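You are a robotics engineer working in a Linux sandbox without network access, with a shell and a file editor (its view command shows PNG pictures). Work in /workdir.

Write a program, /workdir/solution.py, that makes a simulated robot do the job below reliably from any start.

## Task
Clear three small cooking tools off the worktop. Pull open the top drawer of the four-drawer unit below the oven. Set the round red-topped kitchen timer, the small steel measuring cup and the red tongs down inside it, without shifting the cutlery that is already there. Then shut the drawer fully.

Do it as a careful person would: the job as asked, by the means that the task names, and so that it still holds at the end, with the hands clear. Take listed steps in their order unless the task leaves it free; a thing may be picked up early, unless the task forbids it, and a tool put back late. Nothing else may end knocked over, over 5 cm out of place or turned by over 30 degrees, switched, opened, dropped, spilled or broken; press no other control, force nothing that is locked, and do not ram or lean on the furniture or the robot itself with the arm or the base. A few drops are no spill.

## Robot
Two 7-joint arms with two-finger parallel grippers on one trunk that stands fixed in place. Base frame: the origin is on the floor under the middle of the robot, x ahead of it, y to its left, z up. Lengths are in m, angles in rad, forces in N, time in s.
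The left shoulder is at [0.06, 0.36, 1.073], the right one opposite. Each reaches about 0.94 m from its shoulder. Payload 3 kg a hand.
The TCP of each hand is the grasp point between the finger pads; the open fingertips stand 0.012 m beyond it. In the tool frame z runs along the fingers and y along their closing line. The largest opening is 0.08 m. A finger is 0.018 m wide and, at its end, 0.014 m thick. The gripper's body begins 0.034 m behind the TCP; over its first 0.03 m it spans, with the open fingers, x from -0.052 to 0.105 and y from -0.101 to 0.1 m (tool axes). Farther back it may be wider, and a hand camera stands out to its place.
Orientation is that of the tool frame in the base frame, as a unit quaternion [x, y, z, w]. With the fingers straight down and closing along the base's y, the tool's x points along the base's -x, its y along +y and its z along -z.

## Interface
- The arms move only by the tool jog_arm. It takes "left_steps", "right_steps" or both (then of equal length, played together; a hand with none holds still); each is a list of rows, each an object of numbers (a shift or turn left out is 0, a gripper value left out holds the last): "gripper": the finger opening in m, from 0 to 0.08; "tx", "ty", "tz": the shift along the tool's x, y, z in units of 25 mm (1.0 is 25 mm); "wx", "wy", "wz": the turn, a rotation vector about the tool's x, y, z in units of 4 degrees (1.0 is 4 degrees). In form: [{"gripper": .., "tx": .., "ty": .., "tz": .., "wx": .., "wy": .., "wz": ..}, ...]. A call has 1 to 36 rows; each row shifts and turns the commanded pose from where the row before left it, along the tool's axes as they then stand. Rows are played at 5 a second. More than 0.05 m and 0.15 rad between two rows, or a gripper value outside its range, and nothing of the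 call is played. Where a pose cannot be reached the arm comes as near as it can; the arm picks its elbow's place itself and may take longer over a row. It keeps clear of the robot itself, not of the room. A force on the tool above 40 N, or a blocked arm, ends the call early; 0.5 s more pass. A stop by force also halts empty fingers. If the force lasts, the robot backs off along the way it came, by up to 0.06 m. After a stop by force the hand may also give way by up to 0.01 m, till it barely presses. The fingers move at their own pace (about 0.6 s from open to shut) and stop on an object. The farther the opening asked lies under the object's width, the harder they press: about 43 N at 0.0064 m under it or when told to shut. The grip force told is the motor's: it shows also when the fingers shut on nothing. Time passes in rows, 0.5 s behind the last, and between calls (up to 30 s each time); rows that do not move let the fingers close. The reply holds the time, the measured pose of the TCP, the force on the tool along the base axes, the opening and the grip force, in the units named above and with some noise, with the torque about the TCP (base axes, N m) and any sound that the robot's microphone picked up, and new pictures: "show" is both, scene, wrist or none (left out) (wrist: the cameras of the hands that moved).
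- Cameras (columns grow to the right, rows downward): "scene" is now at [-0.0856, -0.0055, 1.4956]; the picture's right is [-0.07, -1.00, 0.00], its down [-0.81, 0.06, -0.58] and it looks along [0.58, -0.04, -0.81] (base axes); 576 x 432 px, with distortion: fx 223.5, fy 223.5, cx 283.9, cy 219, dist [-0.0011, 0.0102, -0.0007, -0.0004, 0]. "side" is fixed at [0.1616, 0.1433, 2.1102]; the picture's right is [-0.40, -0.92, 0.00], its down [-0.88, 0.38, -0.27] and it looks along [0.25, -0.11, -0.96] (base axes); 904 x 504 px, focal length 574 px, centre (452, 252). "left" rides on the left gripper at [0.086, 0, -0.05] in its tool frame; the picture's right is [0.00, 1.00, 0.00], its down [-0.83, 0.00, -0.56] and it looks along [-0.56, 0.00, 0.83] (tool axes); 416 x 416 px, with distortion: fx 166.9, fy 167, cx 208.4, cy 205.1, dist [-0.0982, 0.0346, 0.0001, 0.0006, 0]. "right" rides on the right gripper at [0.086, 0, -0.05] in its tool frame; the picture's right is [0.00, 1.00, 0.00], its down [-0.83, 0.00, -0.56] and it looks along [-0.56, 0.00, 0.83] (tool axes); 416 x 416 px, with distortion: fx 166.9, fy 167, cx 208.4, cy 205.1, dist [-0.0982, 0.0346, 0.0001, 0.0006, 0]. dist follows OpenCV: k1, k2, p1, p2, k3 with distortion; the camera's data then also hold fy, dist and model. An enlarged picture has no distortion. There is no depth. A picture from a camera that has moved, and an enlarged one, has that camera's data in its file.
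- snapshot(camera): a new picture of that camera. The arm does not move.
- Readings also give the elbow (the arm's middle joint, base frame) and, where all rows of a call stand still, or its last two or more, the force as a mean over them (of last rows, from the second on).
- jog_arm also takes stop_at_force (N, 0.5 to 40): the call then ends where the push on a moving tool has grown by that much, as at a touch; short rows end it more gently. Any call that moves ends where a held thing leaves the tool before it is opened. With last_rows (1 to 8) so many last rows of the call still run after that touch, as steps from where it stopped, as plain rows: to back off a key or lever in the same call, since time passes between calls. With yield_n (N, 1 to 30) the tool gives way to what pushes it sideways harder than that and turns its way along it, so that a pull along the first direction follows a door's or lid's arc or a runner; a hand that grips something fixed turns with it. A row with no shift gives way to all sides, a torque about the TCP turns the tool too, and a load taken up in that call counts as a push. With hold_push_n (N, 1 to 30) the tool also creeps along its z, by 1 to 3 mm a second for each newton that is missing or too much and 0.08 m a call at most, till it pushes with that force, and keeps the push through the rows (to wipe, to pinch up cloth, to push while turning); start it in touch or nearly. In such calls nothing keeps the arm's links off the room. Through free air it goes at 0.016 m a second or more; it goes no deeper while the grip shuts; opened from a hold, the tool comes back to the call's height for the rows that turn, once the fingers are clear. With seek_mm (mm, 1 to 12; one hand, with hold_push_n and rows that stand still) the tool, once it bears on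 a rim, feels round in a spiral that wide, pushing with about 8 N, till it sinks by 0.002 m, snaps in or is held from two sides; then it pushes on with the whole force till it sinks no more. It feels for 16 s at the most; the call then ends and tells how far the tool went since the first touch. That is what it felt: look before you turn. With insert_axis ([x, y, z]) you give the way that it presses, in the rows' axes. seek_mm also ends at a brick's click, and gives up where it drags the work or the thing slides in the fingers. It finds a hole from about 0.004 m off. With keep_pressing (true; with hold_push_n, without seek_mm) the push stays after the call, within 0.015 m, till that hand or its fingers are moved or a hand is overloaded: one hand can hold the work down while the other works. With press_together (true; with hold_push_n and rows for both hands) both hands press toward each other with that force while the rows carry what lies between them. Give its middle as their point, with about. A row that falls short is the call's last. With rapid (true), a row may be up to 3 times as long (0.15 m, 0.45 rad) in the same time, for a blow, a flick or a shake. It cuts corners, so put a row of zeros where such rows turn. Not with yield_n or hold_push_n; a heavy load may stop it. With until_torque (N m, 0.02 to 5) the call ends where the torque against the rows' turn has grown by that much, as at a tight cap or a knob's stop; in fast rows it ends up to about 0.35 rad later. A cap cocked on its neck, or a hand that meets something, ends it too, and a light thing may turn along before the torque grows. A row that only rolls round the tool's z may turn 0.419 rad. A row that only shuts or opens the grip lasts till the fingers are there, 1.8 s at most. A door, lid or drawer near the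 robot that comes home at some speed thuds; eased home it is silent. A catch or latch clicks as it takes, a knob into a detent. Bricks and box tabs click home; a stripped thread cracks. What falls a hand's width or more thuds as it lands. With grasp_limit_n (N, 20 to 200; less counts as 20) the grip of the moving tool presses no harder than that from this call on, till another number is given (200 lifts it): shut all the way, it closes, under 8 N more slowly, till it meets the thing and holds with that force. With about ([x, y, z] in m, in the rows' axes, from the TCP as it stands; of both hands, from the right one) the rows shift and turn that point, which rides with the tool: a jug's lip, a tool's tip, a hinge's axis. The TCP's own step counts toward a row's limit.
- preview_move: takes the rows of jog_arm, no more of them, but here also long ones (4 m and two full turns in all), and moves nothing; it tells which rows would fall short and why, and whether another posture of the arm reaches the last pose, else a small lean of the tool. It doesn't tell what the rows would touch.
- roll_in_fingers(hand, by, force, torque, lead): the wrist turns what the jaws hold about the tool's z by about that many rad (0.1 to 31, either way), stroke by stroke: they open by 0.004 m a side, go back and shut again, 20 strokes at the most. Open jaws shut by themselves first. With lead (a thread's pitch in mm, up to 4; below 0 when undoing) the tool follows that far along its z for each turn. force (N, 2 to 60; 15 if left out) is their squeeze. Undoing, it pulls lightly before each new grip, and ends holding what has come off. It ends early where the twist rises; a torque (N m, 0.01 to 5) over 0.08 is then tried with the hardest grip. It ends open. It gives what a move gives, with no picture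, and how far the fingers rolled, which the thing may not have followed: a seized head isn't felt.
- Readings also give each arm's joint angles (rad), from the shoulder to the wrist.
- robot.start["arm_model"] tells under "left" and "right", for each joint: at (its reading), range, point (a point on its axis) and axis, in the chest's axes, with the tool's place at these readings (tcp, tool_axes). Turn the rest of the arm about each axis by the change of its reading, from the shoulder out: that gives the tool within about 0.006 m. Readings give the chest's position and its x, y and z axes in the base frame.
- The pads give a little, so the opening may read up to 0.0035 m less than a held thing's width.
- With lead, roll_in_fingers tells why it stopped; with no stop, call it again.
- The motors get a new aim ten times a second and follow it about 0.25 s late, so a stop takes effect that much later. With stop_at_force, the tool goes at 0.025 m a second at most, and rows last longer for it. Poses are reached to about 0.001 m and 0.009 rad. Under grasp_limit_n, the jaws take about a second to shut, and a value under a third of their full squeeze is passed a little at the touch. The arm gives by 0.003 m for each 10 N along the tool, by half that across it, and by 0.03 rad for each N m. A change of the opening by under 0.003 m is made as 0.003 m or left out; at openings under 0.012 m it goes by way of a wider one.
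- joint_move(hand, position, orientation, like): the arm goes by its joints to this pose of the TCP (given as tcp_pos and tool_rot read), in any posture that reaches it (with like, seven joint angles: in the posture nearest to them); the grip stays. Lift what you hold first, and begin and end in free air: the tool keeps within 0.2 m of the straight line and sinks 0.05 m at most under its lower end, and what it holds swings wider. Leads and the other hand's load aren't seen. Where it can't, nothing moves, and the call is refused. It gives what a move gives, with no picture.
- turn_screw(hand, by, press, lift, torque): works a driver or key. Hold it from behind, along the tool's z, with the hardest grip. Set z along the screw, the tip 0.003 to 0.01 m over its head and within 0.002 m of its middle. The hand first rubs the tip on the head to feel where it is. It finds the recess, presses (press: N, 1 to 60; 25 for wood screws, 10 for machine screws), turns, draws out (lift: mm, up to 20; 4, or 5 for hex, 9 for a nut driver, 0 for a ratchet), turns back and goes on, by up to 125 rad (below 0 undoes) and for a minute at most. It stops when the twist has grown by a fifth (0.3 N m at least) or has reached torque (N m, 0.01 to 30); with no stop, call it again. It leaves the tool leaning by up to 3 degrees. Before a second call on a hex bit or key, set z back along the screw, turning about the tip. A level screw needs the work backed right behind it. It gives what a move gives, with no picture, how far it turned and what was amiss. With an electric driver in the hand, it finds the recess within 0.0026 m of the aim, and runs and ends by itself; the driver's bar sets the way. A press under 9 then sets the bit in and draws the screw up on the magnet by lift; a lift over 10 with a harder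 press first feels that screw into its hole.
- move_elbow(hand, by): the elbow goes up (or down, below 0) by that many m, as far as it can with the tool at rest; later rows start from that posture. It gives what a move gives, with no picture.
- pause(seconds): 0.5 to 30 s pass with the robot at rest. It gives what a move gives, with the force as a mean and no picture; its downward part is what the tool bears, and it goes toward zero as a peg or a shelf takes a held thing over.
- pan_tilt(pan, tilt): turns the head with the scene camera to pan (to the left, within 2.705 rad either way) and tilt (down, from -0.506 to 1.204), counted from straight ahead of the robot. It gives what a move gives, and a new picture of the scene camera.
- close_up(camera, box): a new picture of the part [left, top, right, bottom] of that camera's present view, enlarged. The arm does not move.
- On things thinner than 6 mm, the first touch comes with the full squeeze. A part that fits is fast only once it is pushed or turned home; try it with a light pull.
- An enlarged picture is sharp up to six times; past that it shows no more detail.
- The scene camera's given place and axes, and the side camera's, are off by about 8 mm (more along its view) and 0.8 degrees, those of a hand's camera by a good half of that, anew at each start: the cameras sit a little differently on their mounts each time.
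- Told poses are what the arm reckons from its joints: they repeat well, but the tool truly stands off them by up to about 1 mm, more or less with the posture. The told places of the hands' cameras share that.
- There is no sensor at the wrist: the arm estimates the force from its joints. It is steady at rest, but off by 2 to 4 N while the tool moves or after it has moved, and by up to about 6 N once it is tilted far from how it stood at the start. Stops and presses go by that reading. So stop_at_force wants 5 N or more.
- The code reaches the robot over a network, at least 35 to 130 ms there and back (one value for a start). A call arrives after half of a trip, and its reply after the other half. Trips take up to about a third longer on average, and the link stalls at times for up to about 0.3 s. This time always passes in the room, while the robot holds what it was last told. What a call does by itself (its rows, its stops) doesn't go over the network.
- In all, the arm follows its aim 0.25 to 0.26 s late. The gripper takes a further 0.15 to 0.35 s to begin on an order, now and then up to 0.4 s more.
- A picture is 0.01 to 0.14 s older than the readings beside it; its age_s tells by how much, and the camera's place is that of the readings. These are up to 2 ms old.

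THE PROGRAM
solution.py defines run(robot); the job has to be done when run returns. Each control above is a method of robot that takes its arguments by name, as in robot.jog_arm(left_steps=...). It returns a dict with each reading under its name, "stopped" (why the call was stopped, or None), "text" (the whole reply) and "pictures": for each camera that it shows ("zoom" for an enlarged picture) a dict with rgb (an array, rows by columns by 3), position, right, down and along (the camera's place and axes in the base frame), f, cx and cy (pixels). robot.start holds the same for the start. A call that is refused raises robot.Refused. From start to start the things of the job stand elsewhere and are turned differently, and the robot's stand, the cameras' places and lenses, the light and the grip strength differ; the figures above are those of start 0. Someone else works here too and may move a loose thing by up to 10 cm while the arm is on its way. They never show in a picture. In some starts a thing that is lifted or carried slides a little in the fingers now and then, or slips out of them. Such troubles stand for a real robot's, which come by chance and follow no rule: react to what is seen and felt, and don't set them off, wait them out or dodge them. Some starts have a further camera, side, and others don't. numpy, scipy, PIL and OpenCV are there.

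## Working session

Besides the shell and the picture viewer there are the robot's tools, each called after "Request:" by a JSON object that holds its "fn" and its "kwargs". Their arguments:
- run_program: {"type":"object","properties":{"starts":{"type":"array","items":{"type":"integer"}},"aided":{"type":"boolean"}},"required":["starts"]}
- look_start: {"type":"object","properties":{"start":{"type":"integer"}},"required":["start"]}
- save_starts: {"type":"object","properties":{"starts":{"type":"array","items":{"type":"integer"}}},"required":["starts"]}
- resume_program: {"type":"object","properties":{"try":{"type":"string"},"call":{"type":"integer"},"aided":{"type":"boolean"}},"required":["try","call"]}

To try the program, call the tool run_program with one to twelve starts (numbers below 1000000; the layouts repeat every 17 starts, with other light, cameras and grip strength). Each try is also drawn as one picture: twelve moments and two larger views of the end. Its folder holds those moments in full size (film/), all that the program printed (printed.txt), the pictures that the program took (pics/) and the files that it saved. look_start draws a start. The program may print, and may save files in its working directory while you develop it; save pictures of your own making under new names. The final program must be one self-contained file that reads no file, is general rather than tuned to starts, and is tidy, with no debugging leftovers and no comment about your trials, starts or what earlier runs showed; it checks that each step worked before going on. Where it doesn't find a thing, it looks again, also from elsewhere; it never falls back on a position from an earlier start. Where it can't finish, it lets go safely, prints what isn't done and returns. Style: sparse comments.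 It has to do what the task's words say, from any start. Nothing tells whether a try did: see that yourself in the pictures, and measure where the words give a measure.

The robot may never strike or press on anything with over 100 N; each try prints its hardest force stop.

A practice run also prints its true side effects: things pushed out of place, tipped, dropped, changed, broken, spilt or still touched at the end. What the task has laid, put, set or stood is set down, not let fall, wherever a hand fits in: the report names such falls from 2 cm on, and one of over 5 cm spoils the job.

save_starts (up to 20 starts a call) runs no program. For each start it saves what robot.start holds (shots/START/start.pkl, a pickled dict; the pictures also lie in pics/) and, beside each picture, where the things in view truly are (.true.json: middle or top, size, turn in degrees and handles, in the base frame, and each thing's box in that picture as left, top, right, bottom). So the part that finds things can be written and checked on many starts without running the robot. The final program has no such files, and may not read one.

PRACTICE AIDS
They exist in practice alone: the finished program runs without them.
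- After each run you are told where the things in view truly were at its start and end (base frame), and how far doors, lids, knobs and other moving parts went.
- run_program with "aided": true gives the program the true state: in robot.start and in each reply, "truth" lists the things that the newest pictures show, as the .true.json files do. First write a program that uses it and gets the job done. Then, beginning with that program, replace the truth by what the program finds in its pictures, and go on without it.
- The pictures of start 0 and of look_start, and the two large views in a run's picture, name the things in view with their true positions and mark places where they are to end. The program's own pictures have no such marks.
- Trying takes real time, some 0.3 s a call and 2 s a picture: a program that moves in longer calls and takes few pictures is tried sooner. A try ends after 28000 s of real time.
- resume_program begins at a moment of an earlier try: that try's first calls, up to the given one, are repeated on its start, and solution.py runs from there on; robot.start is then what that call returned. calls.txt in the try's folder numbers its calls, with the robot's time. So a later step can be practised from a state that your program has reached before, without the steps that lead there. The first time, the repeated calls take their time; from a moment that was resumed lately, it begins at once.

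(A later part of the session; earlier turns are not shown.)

```bash
cd /workdir/dev; cat parts/1_geometry.py parts/2_vision.py
```

```text
"""Put the kitchen timer, the measuring cup and the tongs into the top drawer and shut it.

Places are given in the kitchen frame, which is found from pictures: its origin is on the floor
under the middle of the shut drawer's handle, x runs into the counter, y to the left and z up.
"""
import contextlib
import itertools
from dataclasses import dataclass

import cv2
import numpy as np
from scipy.spatial.transform import Rotation

# Sizes of the furniture; the drawer's x values hold for the shut drawer.
TOP, UNDER, EDGE = 0.91, 0.87, 0.004
BAR_HEIGHTS, BAR_HALF = (0.797, 0.655, 0.512, 0.410), 0.099
FACE, PANEL_BACK, PANEL_HALF, PANEL_FOOT, PANEL_TOP = 0.038, 0.058, 0.297, 0.727, 0.868
FLOOR, RIM, INNER_FRONT, INNER_BACK, INNER_HALF = 0.76, 0.837, 0.073, 0.552, 0.254
CATCH, AJAR, TRAVEL = 0.024, 0.17, 0.475
CUTLERY_TOP = FLOOR + 0.022
PIXEL = 0.0015  # of pictures laid flat


class Trouble(Exception):
    """A step did not work."""


class Refusal(Trouble):
    """The robot refused a call, so nothing moved."""


class Moved(Trouble):
    """A thing is not where it was."""


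def pose(x=0.0, y=0.0, z=0.0, yaw=0.0, pitch=0.0, roll=0.0):
    values = np.stack(np.broadcast_arrays(x, y, z, yaw, pitch, roll), -1).astype(float)
    flat = values.reshape(-1, 6)
    out = np.tile(np.eye(4), (len(flat), 1, 1))
    out[:, :3, :3] = Rotation.from_euler("ZYX", flat[:, 3:]).as_matrix()
    out[:, :3, 3] = flat[:, :3]
    return out.reshape(values.shape[:-1] + (4, 4))


def tool(x, y, z, heading, lean=0.0, roll=0.0):
    """Fingers down, camera looking along the heading; a lean swings the fingers that way."""
    return pose(x, y, z, heading, -np.asarray(lean), roll) @ np.diag([-1.0, 1.0, -1.0, 1.0])


def shifted(poses, x=0.0, y=0.0, z=0.0):
    out = np.array(poses)
    out[..., :3, 3] += np.stack(np.broadcast_arrays(x, y, z), -1)
    return out


def backed(poses, by):
    return poses @ pose(z=-by)


def apply(poses, points):
    return points @ np.swapaxes(poses[..., :3, :3], -1, -2) + poses[..., None, :3, 3]


def heading(poses):
    return np.arctan2(-poses[..., 0, 1], poses[..., 1, 1])


def turn_between(a, b):
    return Rotation.from_matrix(a[:3, :3].T @ b[:3, :3]).as_rotvec()


def distance(a, b):
    return np.linalg.norm(a[..., :3, 3] - b[..., :3, 3], axis=-1)


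def grid(*axes):
    return np.stack(np.meshgrid(*axes, indexing="ij")).reshape(len(axes), -1)


def spread(half, step):
    count = round(half / step)
    return np.arange(-count, count + 1) * step


def between(waypoints, step, turn):
    """The poses after the first waypoint, along straight lines through the others."""
    out = []
    for a, b in zip(waypoints, waypoints[1:]):
        spin = turn_between(a, b)
        count = int(np.ceil(max(distance(a, b) / step, np.linalg.norm(spin) / turn, 1)))
        for share in np.arange(1, count + 1) / count:
            at = a + (b - a) * share
            at[:3, :3] = a[:3, :3] @ Rotation.from_rotvec(spin * share).as_matrix()
            out.append(at)
    return np.array(out)


# A solid is a row (x0, x1, y0, y1, z0, z1, r): an upright box whose outline is widened by r.
def box(x0, x1, y0, y1, z0, z1, r=0.0):
    return np.array([[x0, x1, y0, y1, z0, z1, r]])


def gap(points, solids, radii=0.0, wide=0.0, tall=0.0):
    """The least distance from each set of points to the solids, below 0 inside. With radii the
    points are balls; with wide and tall, upright cylinders of that radius and half height."""
    least = np.full(points.shape[:-2], 1.0)
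    x, y, z = np.moveaxis(points, -1, 0).astype(np.float32, order="C")
    for x0, x1, y0, y1, z0, z1, r in np.asarray(solids, np.float32):
        flat = outside(np.maximum(x0 - x, x - x1), np.maximum(y0 - y, y - y1)) - r
        full = outside(flat - wide, np.maximum(z0 - z, z - z1) - tall)
        least = np.minimum(least, (full - radii).min(-1))
    return least


def outside(a, b):
    return np.sqrt(np.maximum(a, 0) ** 2 + np.maximum(b, 0) ** 2) + np.minimum(np.maximum(a, b), 0)


WORKTOP = box(EDGE, 0.8, -0.4, 2.5, UNDER, TOP)
SURROUNDINGS = np.vstack([
    box(-2.0, 1.0, -1.0, -0.33, 0.0, 2.5),               # wall
    box(FACE, 0.8, 0.27, 2.5, 0.0, UNDER),               # cupboards
    box(-0.01, 0.8, 0.6, 2.5, 0.0, UNDER),               # their handles
    box(FACE, 0.8, -0.4, 0.3, 0.0, PANEL_FOOT),          # lower drawers
    box(-0.008, 0.8, -0.11, 0.11, 0.0, 0.663),           # their handles
    box(0.44, 0.9, -0.22, 0.3, TOP, 1.28),               # oven
    box(0.35, 0.9, 0.55, 2.5, TOP, 1.0),                 # things along the back of the worktop
    box(0.32, 0.9, 0.92, 2.5, TOP, 1.1),
])
ROBOT_TABLE = box(-0.19, 0.16, -0.49, 0.49, 0.69, 0.74)  # base frame
ROBOT_COLUMNS = np.vstack([box(0.06, 0.06, y, y, 0.74, 1.14, 0.085) for y in (-0.36, 0.36)])


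def drawer_solids(opened):
    front, back = INNER_FRONT - opened, INNER_BACK - opened
    return np.vstack([
        box(FACE - opened, PANEL_BACK - opened, -PANEL_HALF, PANEL_HALF, PANEL_FOOT, PANEL_TOP),
        box(PANEL_BACK - opened, front, -0.27, 0.27, PANEL_FOOT, RIM),
        box(front, back, INNER_HALF, 0.272, PANEL_FOOT, RIM),
        box(front, back, -0.272, -INNER_HALF, PANEL_FOOT, RIM),
        box(back, back + 0.1, -0.27, 0.27, PANEL_FOOT, RIM),
    ])


def bar_solid(opened):
    return box(-opened, -opened, -BAR_HALF, BAR_HALF, BAR_HEIGHTS[0] - 0.007, BAR_HEIGHTS[0] + 0.007, 0.007)


def box_edges(x0, x1, y0, y1, z0, z1, step=0.018):
    axes = [np.linspace(a, b, int(np.ceil((b - a) / step)) + 1) for a, b in ((x0, x1), (y0, y1), (z0, z1))]
    points = grid(*axes).T
    on_face = np.isclose(points, [x0, y0, z0]) | np.isclose(points, [x1, y1, z1])
    return points[on_face.sum(1) >= 2]


PALM = np.vstack([
    box_edges(-0.026, 0.026, -0.101, 0.101, -0.15, -0.034),
    box_edges(-0.053, 0.04, -0.055, 0.055, -0.15, -0.034),
    box_edges(0.06, 0.105, -0.022, 0.022, -0.085, -0.034),
])
FINGER = np.vstack([box_edges(-0.009, 0.009, 0.0, 0.014, -0.006, 0.012, 0.009),
                    box_edges(-0.01, 0.01, 0.003, 0.027, -0.034, -0.02)])


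def finger_points(width):
    one = FINGER + np.multiply.outer(np.asarray(width), [[0.0, 0.5, 0.0]])
    return np.concatenate([one, one * [1, -1, 1]], -2)


def hand_points(poses, width):
    return np.concatenate([apply(poses, PALM), apply(poses, finger_points(width))], -2)


def hand_gap(poses, width, solids):
    return gap(hand_points(poses, width), solids)


class Picture:
    """A camera's picture. mount corrects the camera's told pose, in the camera's own axes;
    with the gripper's opening given, what its palm and fingers hide counts as unseen."""

    def __init__(self, data, rig, mount=np.eye(4), opening=None):
        self.rig, self.mount, self.opening = rig, mount, opening
        self.rgb = np.asarray(data["rgb"], np.float32)
        self.told = pose(*data["position"])
        self.told[:3, :3] = np.array([data["right"], data["down"], data["along"]]).T
        self.focal = np.array([data["f"], data.get("fy", data["f"])])
        self.centre = np.array([data["cx"], data["cy"]])
        self.dist = data.get("dist", np.zeros(5))

    @property
    def place(self):
        return self.rig.base @ self.told @ self.mount

    def project(self, points):
        """Pixel places of points; nan where they can't be seen."""
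        local = apply(np.linalg.inv(self.place), points)
        x, y = (local[..., i] / np.maximum(local[..., 2], 1e-3) for i in (0, 1))
        k1, k2, p1, p2, k3 = self.dist
        r2 = x * x + y * y
        gain = 1 + r2 * (k1 + r2 * (k2 + r2 * k3))
        bent = np.stack([x * gain + 2 * p1 * x * y + p2 * (r2 + 2 * x * x),
                         y * gain + 2 * p2 * x * y + p1 * (r2 + 2 * y * y)], -1)
        unseen = (local[..., 2] < 0.02) | (r2 > 9)
        if self.opening is not None:
            unseen |= (y > 0.78) | ((y > 0.25) & (np.abs(x) > 5 * self.opening - 0.08))
        return np.where(unseen[..., None], np.nan, bent * self.focal + self.centre)

    def sample(self, image, points):
        """The image's values at a 2-d array of points in space; nan where unseen."""
        pixels = np.clip(np.nan_to_num(self.project(points), nan=-9), -9, 9999).astype(np.float32)
        return cv2.remap(image, pixels[..., 0], pixels[..., 1], cv2.INTER_LINEAR,
                         borderMode=cv2.BORDER_CONSTANT, borderValue=(np.nan,) * 3)

    def warmth(self):
        """High on wood and low on steel and stone; a colour cast only adds a constant."""
        soft = cv2.GaussianBlur(self.rgb, (0, 0), 0.7) + 8
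        return np.log(soft[..., 0] / soft[..., 2])

    def brightness(self):
        return np.log(cv2.GaussianBlur(self.rgb.mean(2), (0, 0), 0.7) + 8)

    def colours(self, points):
        """The colours at a 2-d array of points; nan where unseen, seen at a low angle or hidden by the worktop."""
        colours = self.sample(cv2.GaussianBlur(self.rgb, (0, 0), 0.6), points)
        x, z, eye = points[..., 0], points[..., 2], self.place[:3, 3]
        colours[eye[2] - z < 0.55 * np.hypot(eye[0] - x, eye[1] - points[..., 1])] = np.nan
        for level in (UNDER, TOP):
            colours[(z < UNDER) & (x + (eye[0] - x) * (level - z) / (eye[2] - z) > EDGE - 0.006)] = np.nan
        return colours

    def flat(self, xs, ys, z):
        """The picture laid on a level plane, rows by x and columns by y."""
        return self.colours(np.stack(np.broadcast_arrays(xs[:, None], ys, z), -1))


def contrast(picture, image, pairs, poses, cap):
    """For each pose of a model, how much higher the image is at the first point of its pairs."""
    scores = []
    for some in np.array_split(poses, len(poses) // 1000 + 1):
        values = picture.sample(image, apply(some, pairs.reshape(-1, 3)))
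        scores.append(np.nan_to_num(np.tanh((values[:, 0::2] - values[:, 1::2]) / cap)).mean(1))
    return np.concatenate(scores)


def edge_pairs(ys, offsets):
    """Points on the wood just under the worktop's front edge, and on that edge."""
    return np.array([[[EDGE - d, y, UNDER - d], [EDGE + d, y, UNDER + d]] for y in ys for d in offsets])


def bar_pairs():
    """Points on the wood round the four handles, and on the handles."""
    pairs = []
    for z in BAR_HEIGHTS:
        for y, side in itertools.product(np.linspace(-0.09, 0.09, 9), (-1, 1)):
            pairs.append([[side * 0.01, y, z + side * 0.01], [0, y, z]])
        for d, side in itertools.product((0.004, 0.008, 0.014, 0.022), (-1, 1)):
            pairs.append([[0, side * (BAR_HALF + d), z], [0, side * (BAR_HALF - d), z]])
    return np.array(pairs)


def bar_end_pairs():
    """Points just beyond the ends of the two upper handles, and just on them."""
    return np.array([[[0, side * (BAR_HALF + d), z + up], [0, side * (BAR_HALF - d), z + up]]
                     for z in BAR_HEIGHTS[:2] for side in (-1, 1) for up in (-0.002, 0.002)
                     for d in (0.0015, 0.003, 0.006, 0.012, 0.02)])


def nudges(x, y, degrees, count):
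    x, y, turn = grid(*(np.linspace(-half, half, count) for half in (x, y, np.radians(degrees))))
    return pose(x, y, 0, turn)


def find_counter(picture):
    """Poses on the likeliest lines for the worktop's front edge, with x into the counter."""
    turns, ranges = grid(np.radians(spread(100, 2)), np.arange(0.25, 1.05, 0.01))
    poses = pose(yaw=turns) @ pose(x=ranges)
    scores = contrast(picture, picture.warmth(), edge_pairs(spread(1.2, 0.04), (0.008, 0.02)), poses, 0.3)
    lines = []
    for _ in range(3):
        best = scores.argmax()
        lines.append(poses[best])
        scores[np.hypot(ranges - ranges[best], 0.5 * (turns - turns[best])) < 0.12] = -1
    return lines


def find_unit(picture, guesses):
    """The drawer unit's pose among or near the guesses, and how well its four handles show."""
    image, best = picture.warmth(), None
    for _ in range(2):
        poses = guesses if best is None else best @ nudges(0.012, 0.018, 1.5, 13)
        bars = contrast(picture, image, bar_pairs(), poses, 0.2)
        scores = bars + 0.3 * contrast(picture, image, edge_pairs(spread(0.3, 0.02), (0.006, 0.012)), poses, 0.3)
        best = poses[scores.argmax()]
    return best, bars[scores.argmax()]


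def refine_unit(pictures, pairs, x, y, degrees):
    """The correction to the kitchen frame that fits the pairs best, and the contrast reached."""
    best = np.eye(4)
    for scale in (1.0, 0.25, 0.06):
        poses = best @ np.unique(nudges(x * scale, y * scale, degrees * scale, 15), axis=0)
        scores = np.mean([contrast(p, p.warmth(), pairs, poses, 0.3) for p in pictures], 0)
        best = poses[scores.argmax()]
    return best, scores.max()


CAMERA = pose(0.086, 0.0, -0.05, np.pi / 2, 0.0, np.radians(-34.2))  # a hand's camera in the tool frame
SIGHT = np.array([-0.29, 0.0, 0.957])  # the middle of what it sees past the fingers
PAD_OUTLINE = np.array([[0.009, 0.041, 0.012], [0.009, 0.0495, 0.012], [0.009, 0.0495, -0.0025],
                        [-0.009, 0.0495, -0.0025], [-0.009, 0.041, -0.0025]])


def find_mount(pictures):
    """How a hand's camera sits off its told place, from where the open pads show."""
    pairs = []
    for side in (-1, 1):
        corners = apply(np.linalg.inv(CAMERA), PAD_OUTLINE * [1, side, 1])
        for a, b in zip(corners, corners[1:]):
            out = side * np.cross(b, a) / np.linalg.norm(np.cross(a, b))
            for point, d in itertools.product(np.linspace(a, b, 8)[1:-1], (0.0005, 0.001)):
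                pairs.append([point + d * out, point - d * out])
    best = np.eye(4)
    for half, step, rolls in ((0.012, 0.001, [0]), (0.0015, 0.00025, np.radians(spread(0.8, 0.2)))):
        mounts = best @ pose(*grid(spread(half, step), spread(half, step), spread(2 * half, 2 * step), rolls))
        scores = np.mean([contrast(p, p.brightness(), np.array(pairs), p.place @ np.linalg.inv(mounts), 0.5)
                          for p in pictures], 0)
        best = mounts[scores.argmax()]
    return best, scores.max()
```

```bash
cd /workdir/dev; cat parts/3_arm.py parts/4_things.py
```

```text
class Rig:
    """The robot with its newest readings and the kitchen frame's pose in the base frame."""

    def __init__(self, robot):
        self.robot = robot
        self.state = dict(robot.start)
        self.frame = np.eye(4)
        self.random = np.random.default_rng(0)

    @property
    def base(self):
        return np.linalg.inv(self.frame)

    def call(self, name, **arguments):
        try:
            reply = getattr(self.robot, name)(**arguments)
        except self.robot.Refused as refusal:
            raise Refusal(f"{name} was refused: {refusal}") from refusal
        self.state.update(reply)
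        return reply

    def zoom(self, camera, whole, points):
        """An enlarged picture that just holds the points; whole is the camera's full view."""
        pixels = whole.project(points)
        height, width = whole.rgb.shape[:2]
        pixels = pixels[np.isfinite(pixels).all(1)]
        if not len(pixels):
            return whole
        low = np.clip(pixels.min(0), 0, [width - 70, height - 70])
        high = np.clip(pixels.max(0), low + 70, [width, height])
        reply = self.call("close_up", camera=camera, box=[int(v) for v in (*low, *high)])
        return Picture(reply["pictures"]["zoom"], self, whole.mount, whole.opening)


class Arm:
    REST = np.array([0.0, -0.65, 0.0, 2.15, 0.0, 1.64, 0.0])
    REACH = 0.719  # shoulder to wrist

    def __init__(self, rig, side):
        self.rig, self.side = rig, side
        self.mount = np.eye(4)
        start = rig.robot.start
        model = start["arm_model"][side]
        chest = np.array(start["chest axes"], float).T
        self.zero = np.array(model["at"])
        self.low, self.high = np.array(model["range"]).T
        self.points = np.array(model["point"]) @ chest.T + start["chest position"]
        axes = np.array(model["axis"]) @ chest.T
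        self.axes = axes / np.linalg.norm(axes, axis=1, keepdims=True)
        self.tip = pose(*(chest @ model["tcp"] + start["chest position"]))
        self.tip[:3, :3] = Rotation.from_matrix(chest @ np.array(model["tool_axes"]).T).as_matrix()
        other = -self.points[0, 1]
        self.own = np.vstack([ROBOT_TABLE, box(0.0, 0.42, other, other, 1.25, 1.8, 0.11)])  # with the other arm at rest

    def reading(self, name):
        return np.array(self.rig.state[f"{self.side}_{name}"])

    @property
    def joints(self):
        return self.reading("joint angles")

    @property
    def width(self):
        return float(self.reading("gripper_width"))

    @property
    def loaded(self):
        """Whether the shut fingers have something between them."""
        return self.width > 0.001

    @property
    def at(self):
        told = pose(*self.reading("tcp_pos"))
        told[:3, :3] = Rotation.from_quat(self.reading("tool_rot")).as_matrix()
        return self.rig.base @ told

    @property
    def shoulder(self):
        return apply(self.rig.base, self.points[1:2])[0]

    def forward(self, joints):
        """Tool poses, and a point on and the direction of each joint's axis."""
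        total = np.tile(self.rig.base, joints.shape[:-1] + (1, 1))
        points, axes = [], []
        for i, (point, axis) in enumerate(zip(self.points, self.axes)):
            points.append(total[..., :3, :3] @ point + total[..., :3, 3])
            axes.append(total[..., :3, :3] @ axis)
            angle = (joints[..., i] - self.zero[i])[..., None, None]
            cross = np.cross(np.eye(3), axis)
            total[..., :3, :3] = total[..., :3, :3] @ (
                np.eye(3) + np.sin(angle) * cross + (1 - np.cos(angle)) * (cross @ cross))
            total[..., :3, 3] = points[-1] - total[..., :3, :3] @ point
        return total @ self.tip, np.stack(points, -2), np.stack(axes, -2)

    def solve(self, poses, joints, rounds=12, upright=0.0):
        """Joint angles for many poses from nearby ones, and whether each pose is met."""
        joints = np.array(joints, float)
        for _ in range(rounds):
            now, points, axes = self.forward(joints)
            spin = Rotation.from_matrix(poses[..., :3, :3] @ np.swapaxes(now[:, :3, :3], 1, 2)).as_rotvec()
            error = np.hstack([poses[..., :3, 3] - now[:, :3, 3], 0.25 * spin])
            rates = np.concatenate([np.cross(axes, now[:, None, :3, 3] - points), 0.25 * axes], 2)
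            inverse = rates @ np.linalg.inv(np.swapaxes(rates, 1, 2) @ rates + 1e-4 * np.eye(6))
            drift = -0.05 * ((2 * joints - self.low - self.high) / (self.high - self.low)) ** 9
            drift[:, 2] -= upright * joints[:, 2]
            rest = error - np.einsum("nj,njk->nk", drift, rates)
            change = drift + np.einsum("njk,nk->nj", inverse, rest)
            change *= np.minimum(1, 0.35 / (np.abs(change).max(1, keepdims=True) + 1e-9))
            joints = np.clip(joints + change, self.low + 0.03, self.high - 0.03)
        return joints, np.linalg.norm(error, axis=1) < 0.001

    def slack(self, joints):
        """How far the postures are from a joint limit and from the stretched arm, in rad."""
        limits = np.minimum(joints - self.low, self.high - joints).min(-1)
        return np.minimum(limits, joints[..., 3] - 0.4)

    def postures(self, poses, wrists=(0.0,)):
        """The elbow-up posture with the most slack for each pose; the slack is -1 without one."""
        towards = apply(self.rig.frame, poses[:, :3, 3]) - self.points[0]
        best, most = np.tile(self.REST, (len(poses), 1)), np.full(len(poses), -1.0)
        for wrist, roll in itertools.product(wrists, (-2.2, 0.6)):
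            seeds = np.tile([0.0, 0.4, 0.0, 1.8, wrist, 1.2, roll], (len(poses), 1))
            seeds[:, 0] = np.arctan2(towards[:, 1], towards[:, 0]) * np.sign(self.axes[0, 2])
            joints, _ = self.solve(poses, seeds, 22, upright=0.15)
            joints, met = self.solve(poses, joints, 8)
            slack = np.where(met & (np.abs(joints[:, 2]) < 1.2), self.slack(joints), -1.0)
            best[slack > most] = joints[slack > most]
            most = np.maximum(most, slack)
        return best, most

    def spare_reach(self, poses):
        """What is left of the arm's length with the tool at these poses."""
        offset = poses[..., :3, 3] - 0.207 * poses[..., :3, 2] - self.shoulder
        along = (offset * poses[..., :3, 2]).sum(-1)
        across = np.sqrt(np.maximum((offset ** 2).sum(-1) - along ** 2, 0))
        return self.REACH - np.hypot(along, across - 0.088)

    def link_gap(self, joints, solids):
        """The least distance from the links above the hand to the solids and to the rest of the robot."""
        now, points, axes = self.forward(joints)
        shoulder, bend, elbow, wrist = (points[..., i, :] for i in (1, 2, 3, 4))
        balls = [(shoulder + share * (bend - shoulder), 0.075) for share in (0.3, 0.55, 0.8, 1.0)]
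        balls += [(elbow + share * (wrist - elbow), 0.09 - 0.03 * share) for share in (0.2, 0.4, 0.6, 0.8, 1.0)]
        for sign in (-1, 1):
            balls.append((elbow + sign * 0.055 * axes[..., 3, :], 0.075))
            balls += [(wrist + share * (elbow - wrist) + sign * 0.075 * axes[..., 5, :], 0.055) for share in (0, 0.25)]
        balls += [(now[..., :3, 3] - back * now[..., :3, 2], 0.055) for back in (0.16, 0.2, 0.24)]
        centres, radii = np.stack([c for c, _ in balls], -2), np.array([r for _, r in balls])
        return np.minimum(gap(centres, solids, radii), gap(apply(self.rig.frame, centres), self.own, radii))

    def stand_gap(self, poses, width):
        """The least distance from the hand to the rest of the robot."""
        return hand_gap(self.rig.frame @ poses, width, np.vstack([self.own, ROBOT_COLUMNS + [0, 0, 0, 0, 0, 0, 0.03]]))

    def free(self, joints, solids, width=0.08):
        """The least distance from the whole arm to the solids and to the robot's own stand."""
        poses = self.forward(joints)[0]
        return np.min([hand_gap(poses, width, solids), self.stand_gap(poses, width), self.link_gap(joints, solids)], 0)

    def follow(self, joints, paths):
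        """The postures along many paths of poses at once, and each path's least slack."""
        out, slack = [], self.slack(joints)
        for poses in np.swapaxes(paths, 0, 1):
            joints, met = self.solve(poses, joints, 7)
            slack = np.minimum(slack, np.where(met, self.slack(joints), -1.0))
            out.append(joints)
        return np.stack(out, 1), slack

    def rows(self, poses):
        out = []
        for a, b in zip([self.at, *poses], poses):
            shift = a[:3, :3].T @ (b[:3, 3] - a[:3, 3]) / 0.025
            spin = np.degrees(turn_between(a, b)) / 4
            out.append(dict(zip(("tx", "ty", "tz", "wx", "wy", "wz"), map(float, (*shift, *spin)))))
        return out

    def jog(self, *waypoints, step=0.025, turn=0.1, **options):
        """Go along straight lines; True if a stop ended the move early."""
        poses = between([self.at, *waypoints], step, turn)
        for first in range(0, len(poses), 36):
            rows = self.rows(poses[first:first + 36])
            if self.rig.call("jog_arm", **{f"{self.side}_steps": rows}, **options)["stopped"]:
                return True
        return False

    def move(self, *waypoints, **options):
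        """Go along straight lines through free air and make sure of arriving."""
        for path in (waypoints, waypoints[-1:]):
            if self.jog(*path, **options):
                raise Trouble(f"the {self.side} hand was stopped: {self.rig.state['stopped']}")
            miss = max(distance(self.at, path[-1]), 0.1 * np.linalg.norm(turn_between(self.at, path[-1])))
            if not 0.002 < miss < 0.02:
                break
        if miss > 0.005:
            raise Trouble(f"the {self.side} hand fell short by {miss:.3f} m")

    def can_go(self, *waypoints):
        rows = self.rows(between([self.at, *waypoints], 0.09, 0.6))
        reply = self.rig.call("preview_move", **{f"{self.side}_steps": rows})
        return "every row is in reach" in reply["text"]

    def grip(self, width):
        self.rig.call("jog_arm", **{f"{self.side}_steps": [{"gripper": float(width)}]})
        return self.width

    def swing(self, goal, piece=0.9):
        """Go straight in joint space, in pieces short enough to leave the robot no detours."""
        start = self.joints
        count = int(np.ceil(np.abs(goal - start).max() / piece)) if np.abs(goal - start).max() > 0.02 else 0
        for joints in np.linspace(start, goal, count + 1)[1:]:
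            target = self.rig.frame @ self.forward(joints)[0]
            reply = self.rig.call("joint_move", hand=self.side, position=target[:3, 3].tolist(), like=joints.tolist(),
                                  orientation=Rotation.from_matrix(target[:3, :3]).as_quat().tolist())
            if reply["stopped"]:
                raise Trouble(f"the {self.side} arm was stopped: {reply['stopped']}")

    def route(self, start, goal, solids, detour=False):
        """Postures to pass on a clear way from start to goal, or None."""
        at_ends = self.free(np.array([start, goal]), solids)

        def clear(froms, tos):
            passed = np.linspace(*np.broadcast_arrays(froms, tos), 22)
            away = np.linalg.norm(passed[..., None, :] - [start, goal], axis=-1)
            needed = np.minimum((at_ends - 0.006 + 0.02 * away).min(-1), 0.04)
            return (self.free(passed, solids) >= needed).all(0)

        if clear(start, goal) and not detour:
            return [goal]
        random = self.rig.random
        for noise in (0.2, 0.3, 0.4, 0.5):
            blends = random.dirichlet([0.6, 0.6, 0.4], 150) @ [start, goal, self.REST]
            vias = np.clip(blends + random.normal(0, noise, blends.shape), self.low + 0.1, self.high - 0.1)
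            vias = vias[self.free(vias, solids) > 0.04]
            pairs = itertools.product(vias[clear(start, vias)], vias[clear(vias, goal)])
            ways = np.array(list(pairs)).reshape(-1, 2, 7)
            lengths = np.linalg.norm([ways[:, 0] - start, ways[:, 1] - ways[:, 0], goal - ways[:, 1]], axis=2).sum(0)
            ways = ways[np.argsort(lengths)[:150]]
            for way in ways[clear(ways[:, 0], ways[:, 1])]:
                return [*way, goal]
        return None

    def travel(self, goal, solids):
        for piece, detour in ((0.9, False), (0.35, False), (0.5, True), (0.5, True)):
            way = self.route(self.joints, goal, solids, detour)
            if way is not None:
                with contextlib.suppress(Refusal):
                    for joints in way:
                        self.swing(joints, piece)
                    return
        raise Trouble(f"no clear way for the {self.side} arm")

    def snapshot(self):
        data = self.rig.call("snapshot", camera=self.side)["pictures"][self.side]
        return Picture(data, self.rig, self.mount, self.width)

    def picture(self, points):
        return self.rig.zoom(self.side, self.snapshot(), points)


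def redness(colours):
    red, green = colours[..., 0], colours[..., 1]
    return (red - green) / (red + green + 20)


def red_areas(colours):
    return np.clip((redness(colours) - 0.22) / 0.2, 0, 1)


def red_lines(colours):
    red = redness(colours)
    around = cv2.morphologyEx(np.nan_to_num(red, nan=0.5), cv2.MORPH_OPEN,
                              cv2.getStructuringElement(cv2.MORPH_ELLIPSE, (15, 15)))
    return np.clip((red - around - 0.05) / 0.15, 0, 1)


def edginess(colours):
    light = np.log(colours.mean(2) + 8)
    return np.tanh(np.hypot(*np.gradient(light)) / 0.1)


def circle(radius):
    angles = np.linspace(0, 2 * np.pi, 90, endpoint=False)
    return radius * np.column_stack([np.cos(angles), np.sin(angles)])


def both_sides(x, y):
    return np.vstack([np.column_stack(np.broadcast_arrays(x, side * y)) for side in (-1, 1)])


def discs(centres, radius, bottom, top):
    return np.column_stack(np.broadcast_arrays(*np.transpose(centres), radius, bottom, top))


def cylinders(shape, places):
    x, y, radius, bottom, top = shape.T
    points = apply(places, np.column_stack([x, y, (bottom + top) / 2]))
    return dict(points=points, wide=radius, tall=(top - bottom) / 2)


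@dataclass(eq=False)
class Thing:
    """A thing to put away. Its own frame lies on what it stands on."""
    name: str
    shape: np.ndarray    # upright discs
    balance: float       # x of its centre of mass
    feature: object      # what marks it in a picture laid on the plane ...
    plane: float         # ... at this height:
    marked: np.ndarray   # high at these points
    plain: np.ndarray    # and low at these
    sure: float          # by at least this much
    grips: np.ndarray
    place: np.ndarray = None
    stored: bool = False

    @property
    def in_drawer(self):
        return self.place is not None and self.place[2, 3] < UNDER

    def solids(self, place):
        x, y, z = apply(place, self.shape[:, :3] * [1, 1, 0]).T
        return np.column_stack([x, x, y, y, z + self.shape[:, 3], z + self.shape[:, 4], self.shape[:, 2]])

    def gap(self, places, solids):
        return gap(solids=solids, **cylinders(self.shape, places))

    def middle(self, places):
        return (places @ pose(self.balance))[..., :3, 3]

    def place_at(self, x, y, z, turn):
        return pose(x, y, z, turn) @ pose(-self.balance)

    def match(self, image, turn):
        """How well the thing's marks fit with its middle at each pixel of a flat feature image."""
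        marks = [(points - [self.balance, 0]) @ pose(yaw=turn)[:2, :2].T for points in (self.marked, self.plain)]
        half = int(np.abs(np.vstack(marks)).max() / PIXEL) + 2
        kernel = np.zeros((2 * half + 1,) * 2, np.float32)
        for points, sign in zip(marks, (1, -1)):
            np.add.at(kernel, tuple(np.round(points / PIXEL).astype(int).T + half), sign / len(points))
        return cv2.filter2D(image, -1, kernel, borderType=cv2.BORDER_CONSTANT)

    def features(self, picture, centre, half):
        xs, ys = (at + spread(half, PIXEL) for at in centre[:2])
        return xs, ys, np.nan_to_num(self.feature(picture.flat(xs, ys, centre[2] + self.plane))).astype(np.float32)

    def seen(self, picture, place):
        """The share of the thing's marks that the picture would show."""
        marks = apply(place, np.pad(self.marked, ((0, 0), (0, 1)), constant_values=self.plane))
        return np.isfinite(picture.colours(marks[None])[..., 0]).mean()

    def find(self, picture, centre, half):
        """The thing's pose in a level square round the centre, or None."""
        xs, ys, image = self.features(picture, centre, half)
        turn = 0.0
        if len(self.shape) > 1:
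            for turns in (np.arange(0, 360, 2.5), spread(2, 0.5)):
                turn = max(turn + np.radians(turns), key=lambda angle: self.match(image, angle).max())
        scores = self.match(image, turn)
        row, column = np.unravel_index(scores.argmax(), scores.shape)
        place = self.place_at(xs[row], ys[column], centre[2], turn)
        seen = self.seen(picture, place)
        print("  find", self.name, place[:3, 3].round(3), round(float(scores.max()), 2), round(seen, 2))
        borne = xs[row] > EDGE or centre[2] < UNDER
        return place if borne and seen > 0.75 and scores.max() > self.sure * (1 + seen) / 2 else None

    def is_gone(self, picture):
        """Whether the picture shows the thing's place well, and the thing not there."""
        xs, _, image = self.features(picture, self.middle(self.place), 0.18)
        middle = slice(len(xs) // 2 - 4, len(xs) // 2 + 5)
        fit = self.match(image, heading(self.place))[middle, middle].max()
        seen = self.seen(picture, self.place)
        print("  shows", self.name, round(float(fit), 2), round(seen, 2))
        return seen > 0.3 and fit < 0.55 * self.sure * seen


def grips(poses, opening, width, cost, squeezes=False):
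    """Tool poses with the opening to go on with, the width then held and whether the thing closes up."""
    table = np.zeros(len(poses), [("pose", float, (4, 4)), ("opening", float), ("width", float), ("cost", float),
                                  ("squeezes", bool)])
    table["pose"], table["opening"], table["width"], table["squeezes"] = poses, opening, width, squeezes
    rise = poses[:, 2, 0]  # a lean that lowers the camera spoils its view
    table["cost"] = cost + 0.25 * rise ** 2 + 0.15 * (rise < -0.1)
    return table


def leans(*degrees):
    return np.radians([0, *degrees, *-np.array(degrees)])


def timer():
    shape = discs([[0, 0]], 0.031, 0, 0.058)
    turn, lean = grid(np.radians(np.arange(0, 360, 15)), leans(15, 30, 42, 54))
    return Thing("the timer", shape, 0.0, red_areas, 0.053,
                 np.vstack([circle(r) for r in (0.012, 0.02, 0.024, 0.026)]),
                 np.vstack([circle(r) for r in (0.031, 0.033, 0.036)]), 0.62,
                 grips(tool(0, 0, 0.032 + 0.011 * np.minimum(np.abs(lean), 0.9), turn, lean), 0.08, 0.062, 0.0))


def cup():
    along, turn, lean = grid([0.072, 0.092, 0.11], [0, np.pi], leans(15, 30, 45))
    by_handle = grips(tool(along, 0, 0.05, turn, lean), 0.046, 0.019, along - 0.07)
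    angle, turn, lean = grid(np.radians(np.arange(45, 316, 22.5)), [-np.pi / 2, np.pi / 2], leans(20, 35))
    by_rim = grips(pose(yaw=angle) @ tool(0.037, 0, 0.043, turn, lean), 0.026, 0.004, 0.25)
    shape = np.vstack([discs([[0, 0]], 0.039, 0, 0.052),
                       discs([[x, 0] for x in np.linspace(0.05, 0.116, 6)], 0.011, 0.048, 0.052)])
    handle = np.linspace(0.047, 0.115, 40)
    return Thing("the measuring cup", shape, 0.02, edginess, 0.051,
                 np.vstack([circle(0.038), circle(0.039), both_sides(handle, 0.0095)]),
                 np.vstack([circle(0.045), circle(0.048), both_sides(handle, 0.016)]), 0.4,
                 np.concatenate([by_handle, by_rim]))


def tongs():
    flare = 0.107

    def half(along):
        return 0.0053 + flare * along

    def arms(along, out=0.0):
        return both_sides(along, half(along) + out)

    along, turn, lean = grid([0.04, 0.065, 0.09, 0.12, 0.15], [0, np.pi], leans(15, 30, 45))
    by_both = grips(tool(along, 0, 0.018, turn, lean), 2 * half(along) + 0.022, 0.013, 15 * (along - 0.11) ** 2, True)
    along, side, turn, lean = grid([0.125, 0.155, 0.237], [-1, 1], [0, np.pi], leans(15, 30, 45))
    by_one = grips(tool(along, side * half(along), np.where(along > 0.2, 0.027, 0.02), turn + side * flare, lean),
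                   0.018, 0.004, 0.15 + 10 * (along - 0.13) ** 2)
    spine, red, steel = np.r_[-0.01:0.24:0.02], np.r_[0.028:0.166:0.002, 0.22:0.262:0.002], np.r_[0.176:0.208:0.002]
    shape = np.vstack([discs([[x, 0] for x in spine], np.maximum(half(spine) + 0.004, 0.011), 0, 0.03),
                       discs(arms(np.array([0.235, 0.248, 0.261])), 0.007, 0, 0.03)])
    return Thing("the tongs", shape, 0.13, red_lines, 0.018,
                 np.vstack([arms(red), circle(0.006)[::5]]),
                 np.vstack([arms(red, 0.011), arms(steel), arms(red[40:], -0.011)]), 0.6,
                 np.concatenate([by_both, by_one]))


class Contents:
    """What covers the open drawer's smooth floor, put together from pictures."""

    def __init__(self, opened):
        self.xs = np.arange(INNER_FRONT + 0.016, INNER_BACK - 0.016, PIXEL) - opened
        self.ys = spread(INNER_HALF - 0.018, PIXEL)
        self.front = PANEL_BACK - opened
        self.covered = np.ones((len(self.xs), len(self.ys)), bool)
        self.slant = np.full(self.covered.shape, np.inf)
        self.distance = np.zeros(self.covered.shape)

    def add(self, picture):
        light = np.log(picture.flat(self.xs, self.ys, FLOOR + 0.008).mean(2) + 8)
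        detail = np.abs(cv2.GaussianBlur(light, (5, 5), 0.7) - cv2.GaussianBlur(light, (9, 9), 1.6))
        x, y, z = picture.place[:3, 3]
        in_front = self.xs + (x - self.xs) * (PANEL_TOP - FLOOR) / (z - FLOOR) < self.front + 0.008
        slant = np.hypot(0.5 * (self.xs[:, None] - x), self.ys - y)
        better = np.isfinite(detail) & ~in_front[:, None] & (slant < self.slant)
        if better.any():
            self.covered[better] = detail[better] > max(0.016, 7 * np.median(detail[better]))
            self.slant[better] = slant[better]
        self.outline()

    def outline(self):
        joined = cv2.morphologyEx(self.covered.astype(np.uint8), cv2.MORPH_CLOSE, np.ones((31, 5)))
        _, labels, stats, _ = cv2.connectedComponentsWithStats(joined)
        joined[stats[labels, cv2.CC_STAT_AREA] < 50] = 0
        self.distance = cv2.distanceTransform(1 - joined, cv2.DIST_L2, 5) * PIXEL

    def unseen(self):
        """Points of the floor within a hand's reach that no picture has shown."""
        points = grid(self.xs, self.ys, [FLOOR]).T[np.isinf(self.slant).ravel()]
        return points[points[:, 0] < 0.06]

    def gap(self, points, wide=0.0, tall=0.0):
        """The least distance from each set of points (or upright cylinders) to the contents."""
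        row, column = (np.clip(np.round((points[..., i] - axis[0]) / PIXEL), 0, len(axis) - 1).astype(int)
                       for i, axis in enumerate((self.xs, self.ys)))
        return outside(self.distance[row, column] - wide, points[..., 2] - tall - CUTLERY_TOP).min(-1)
```

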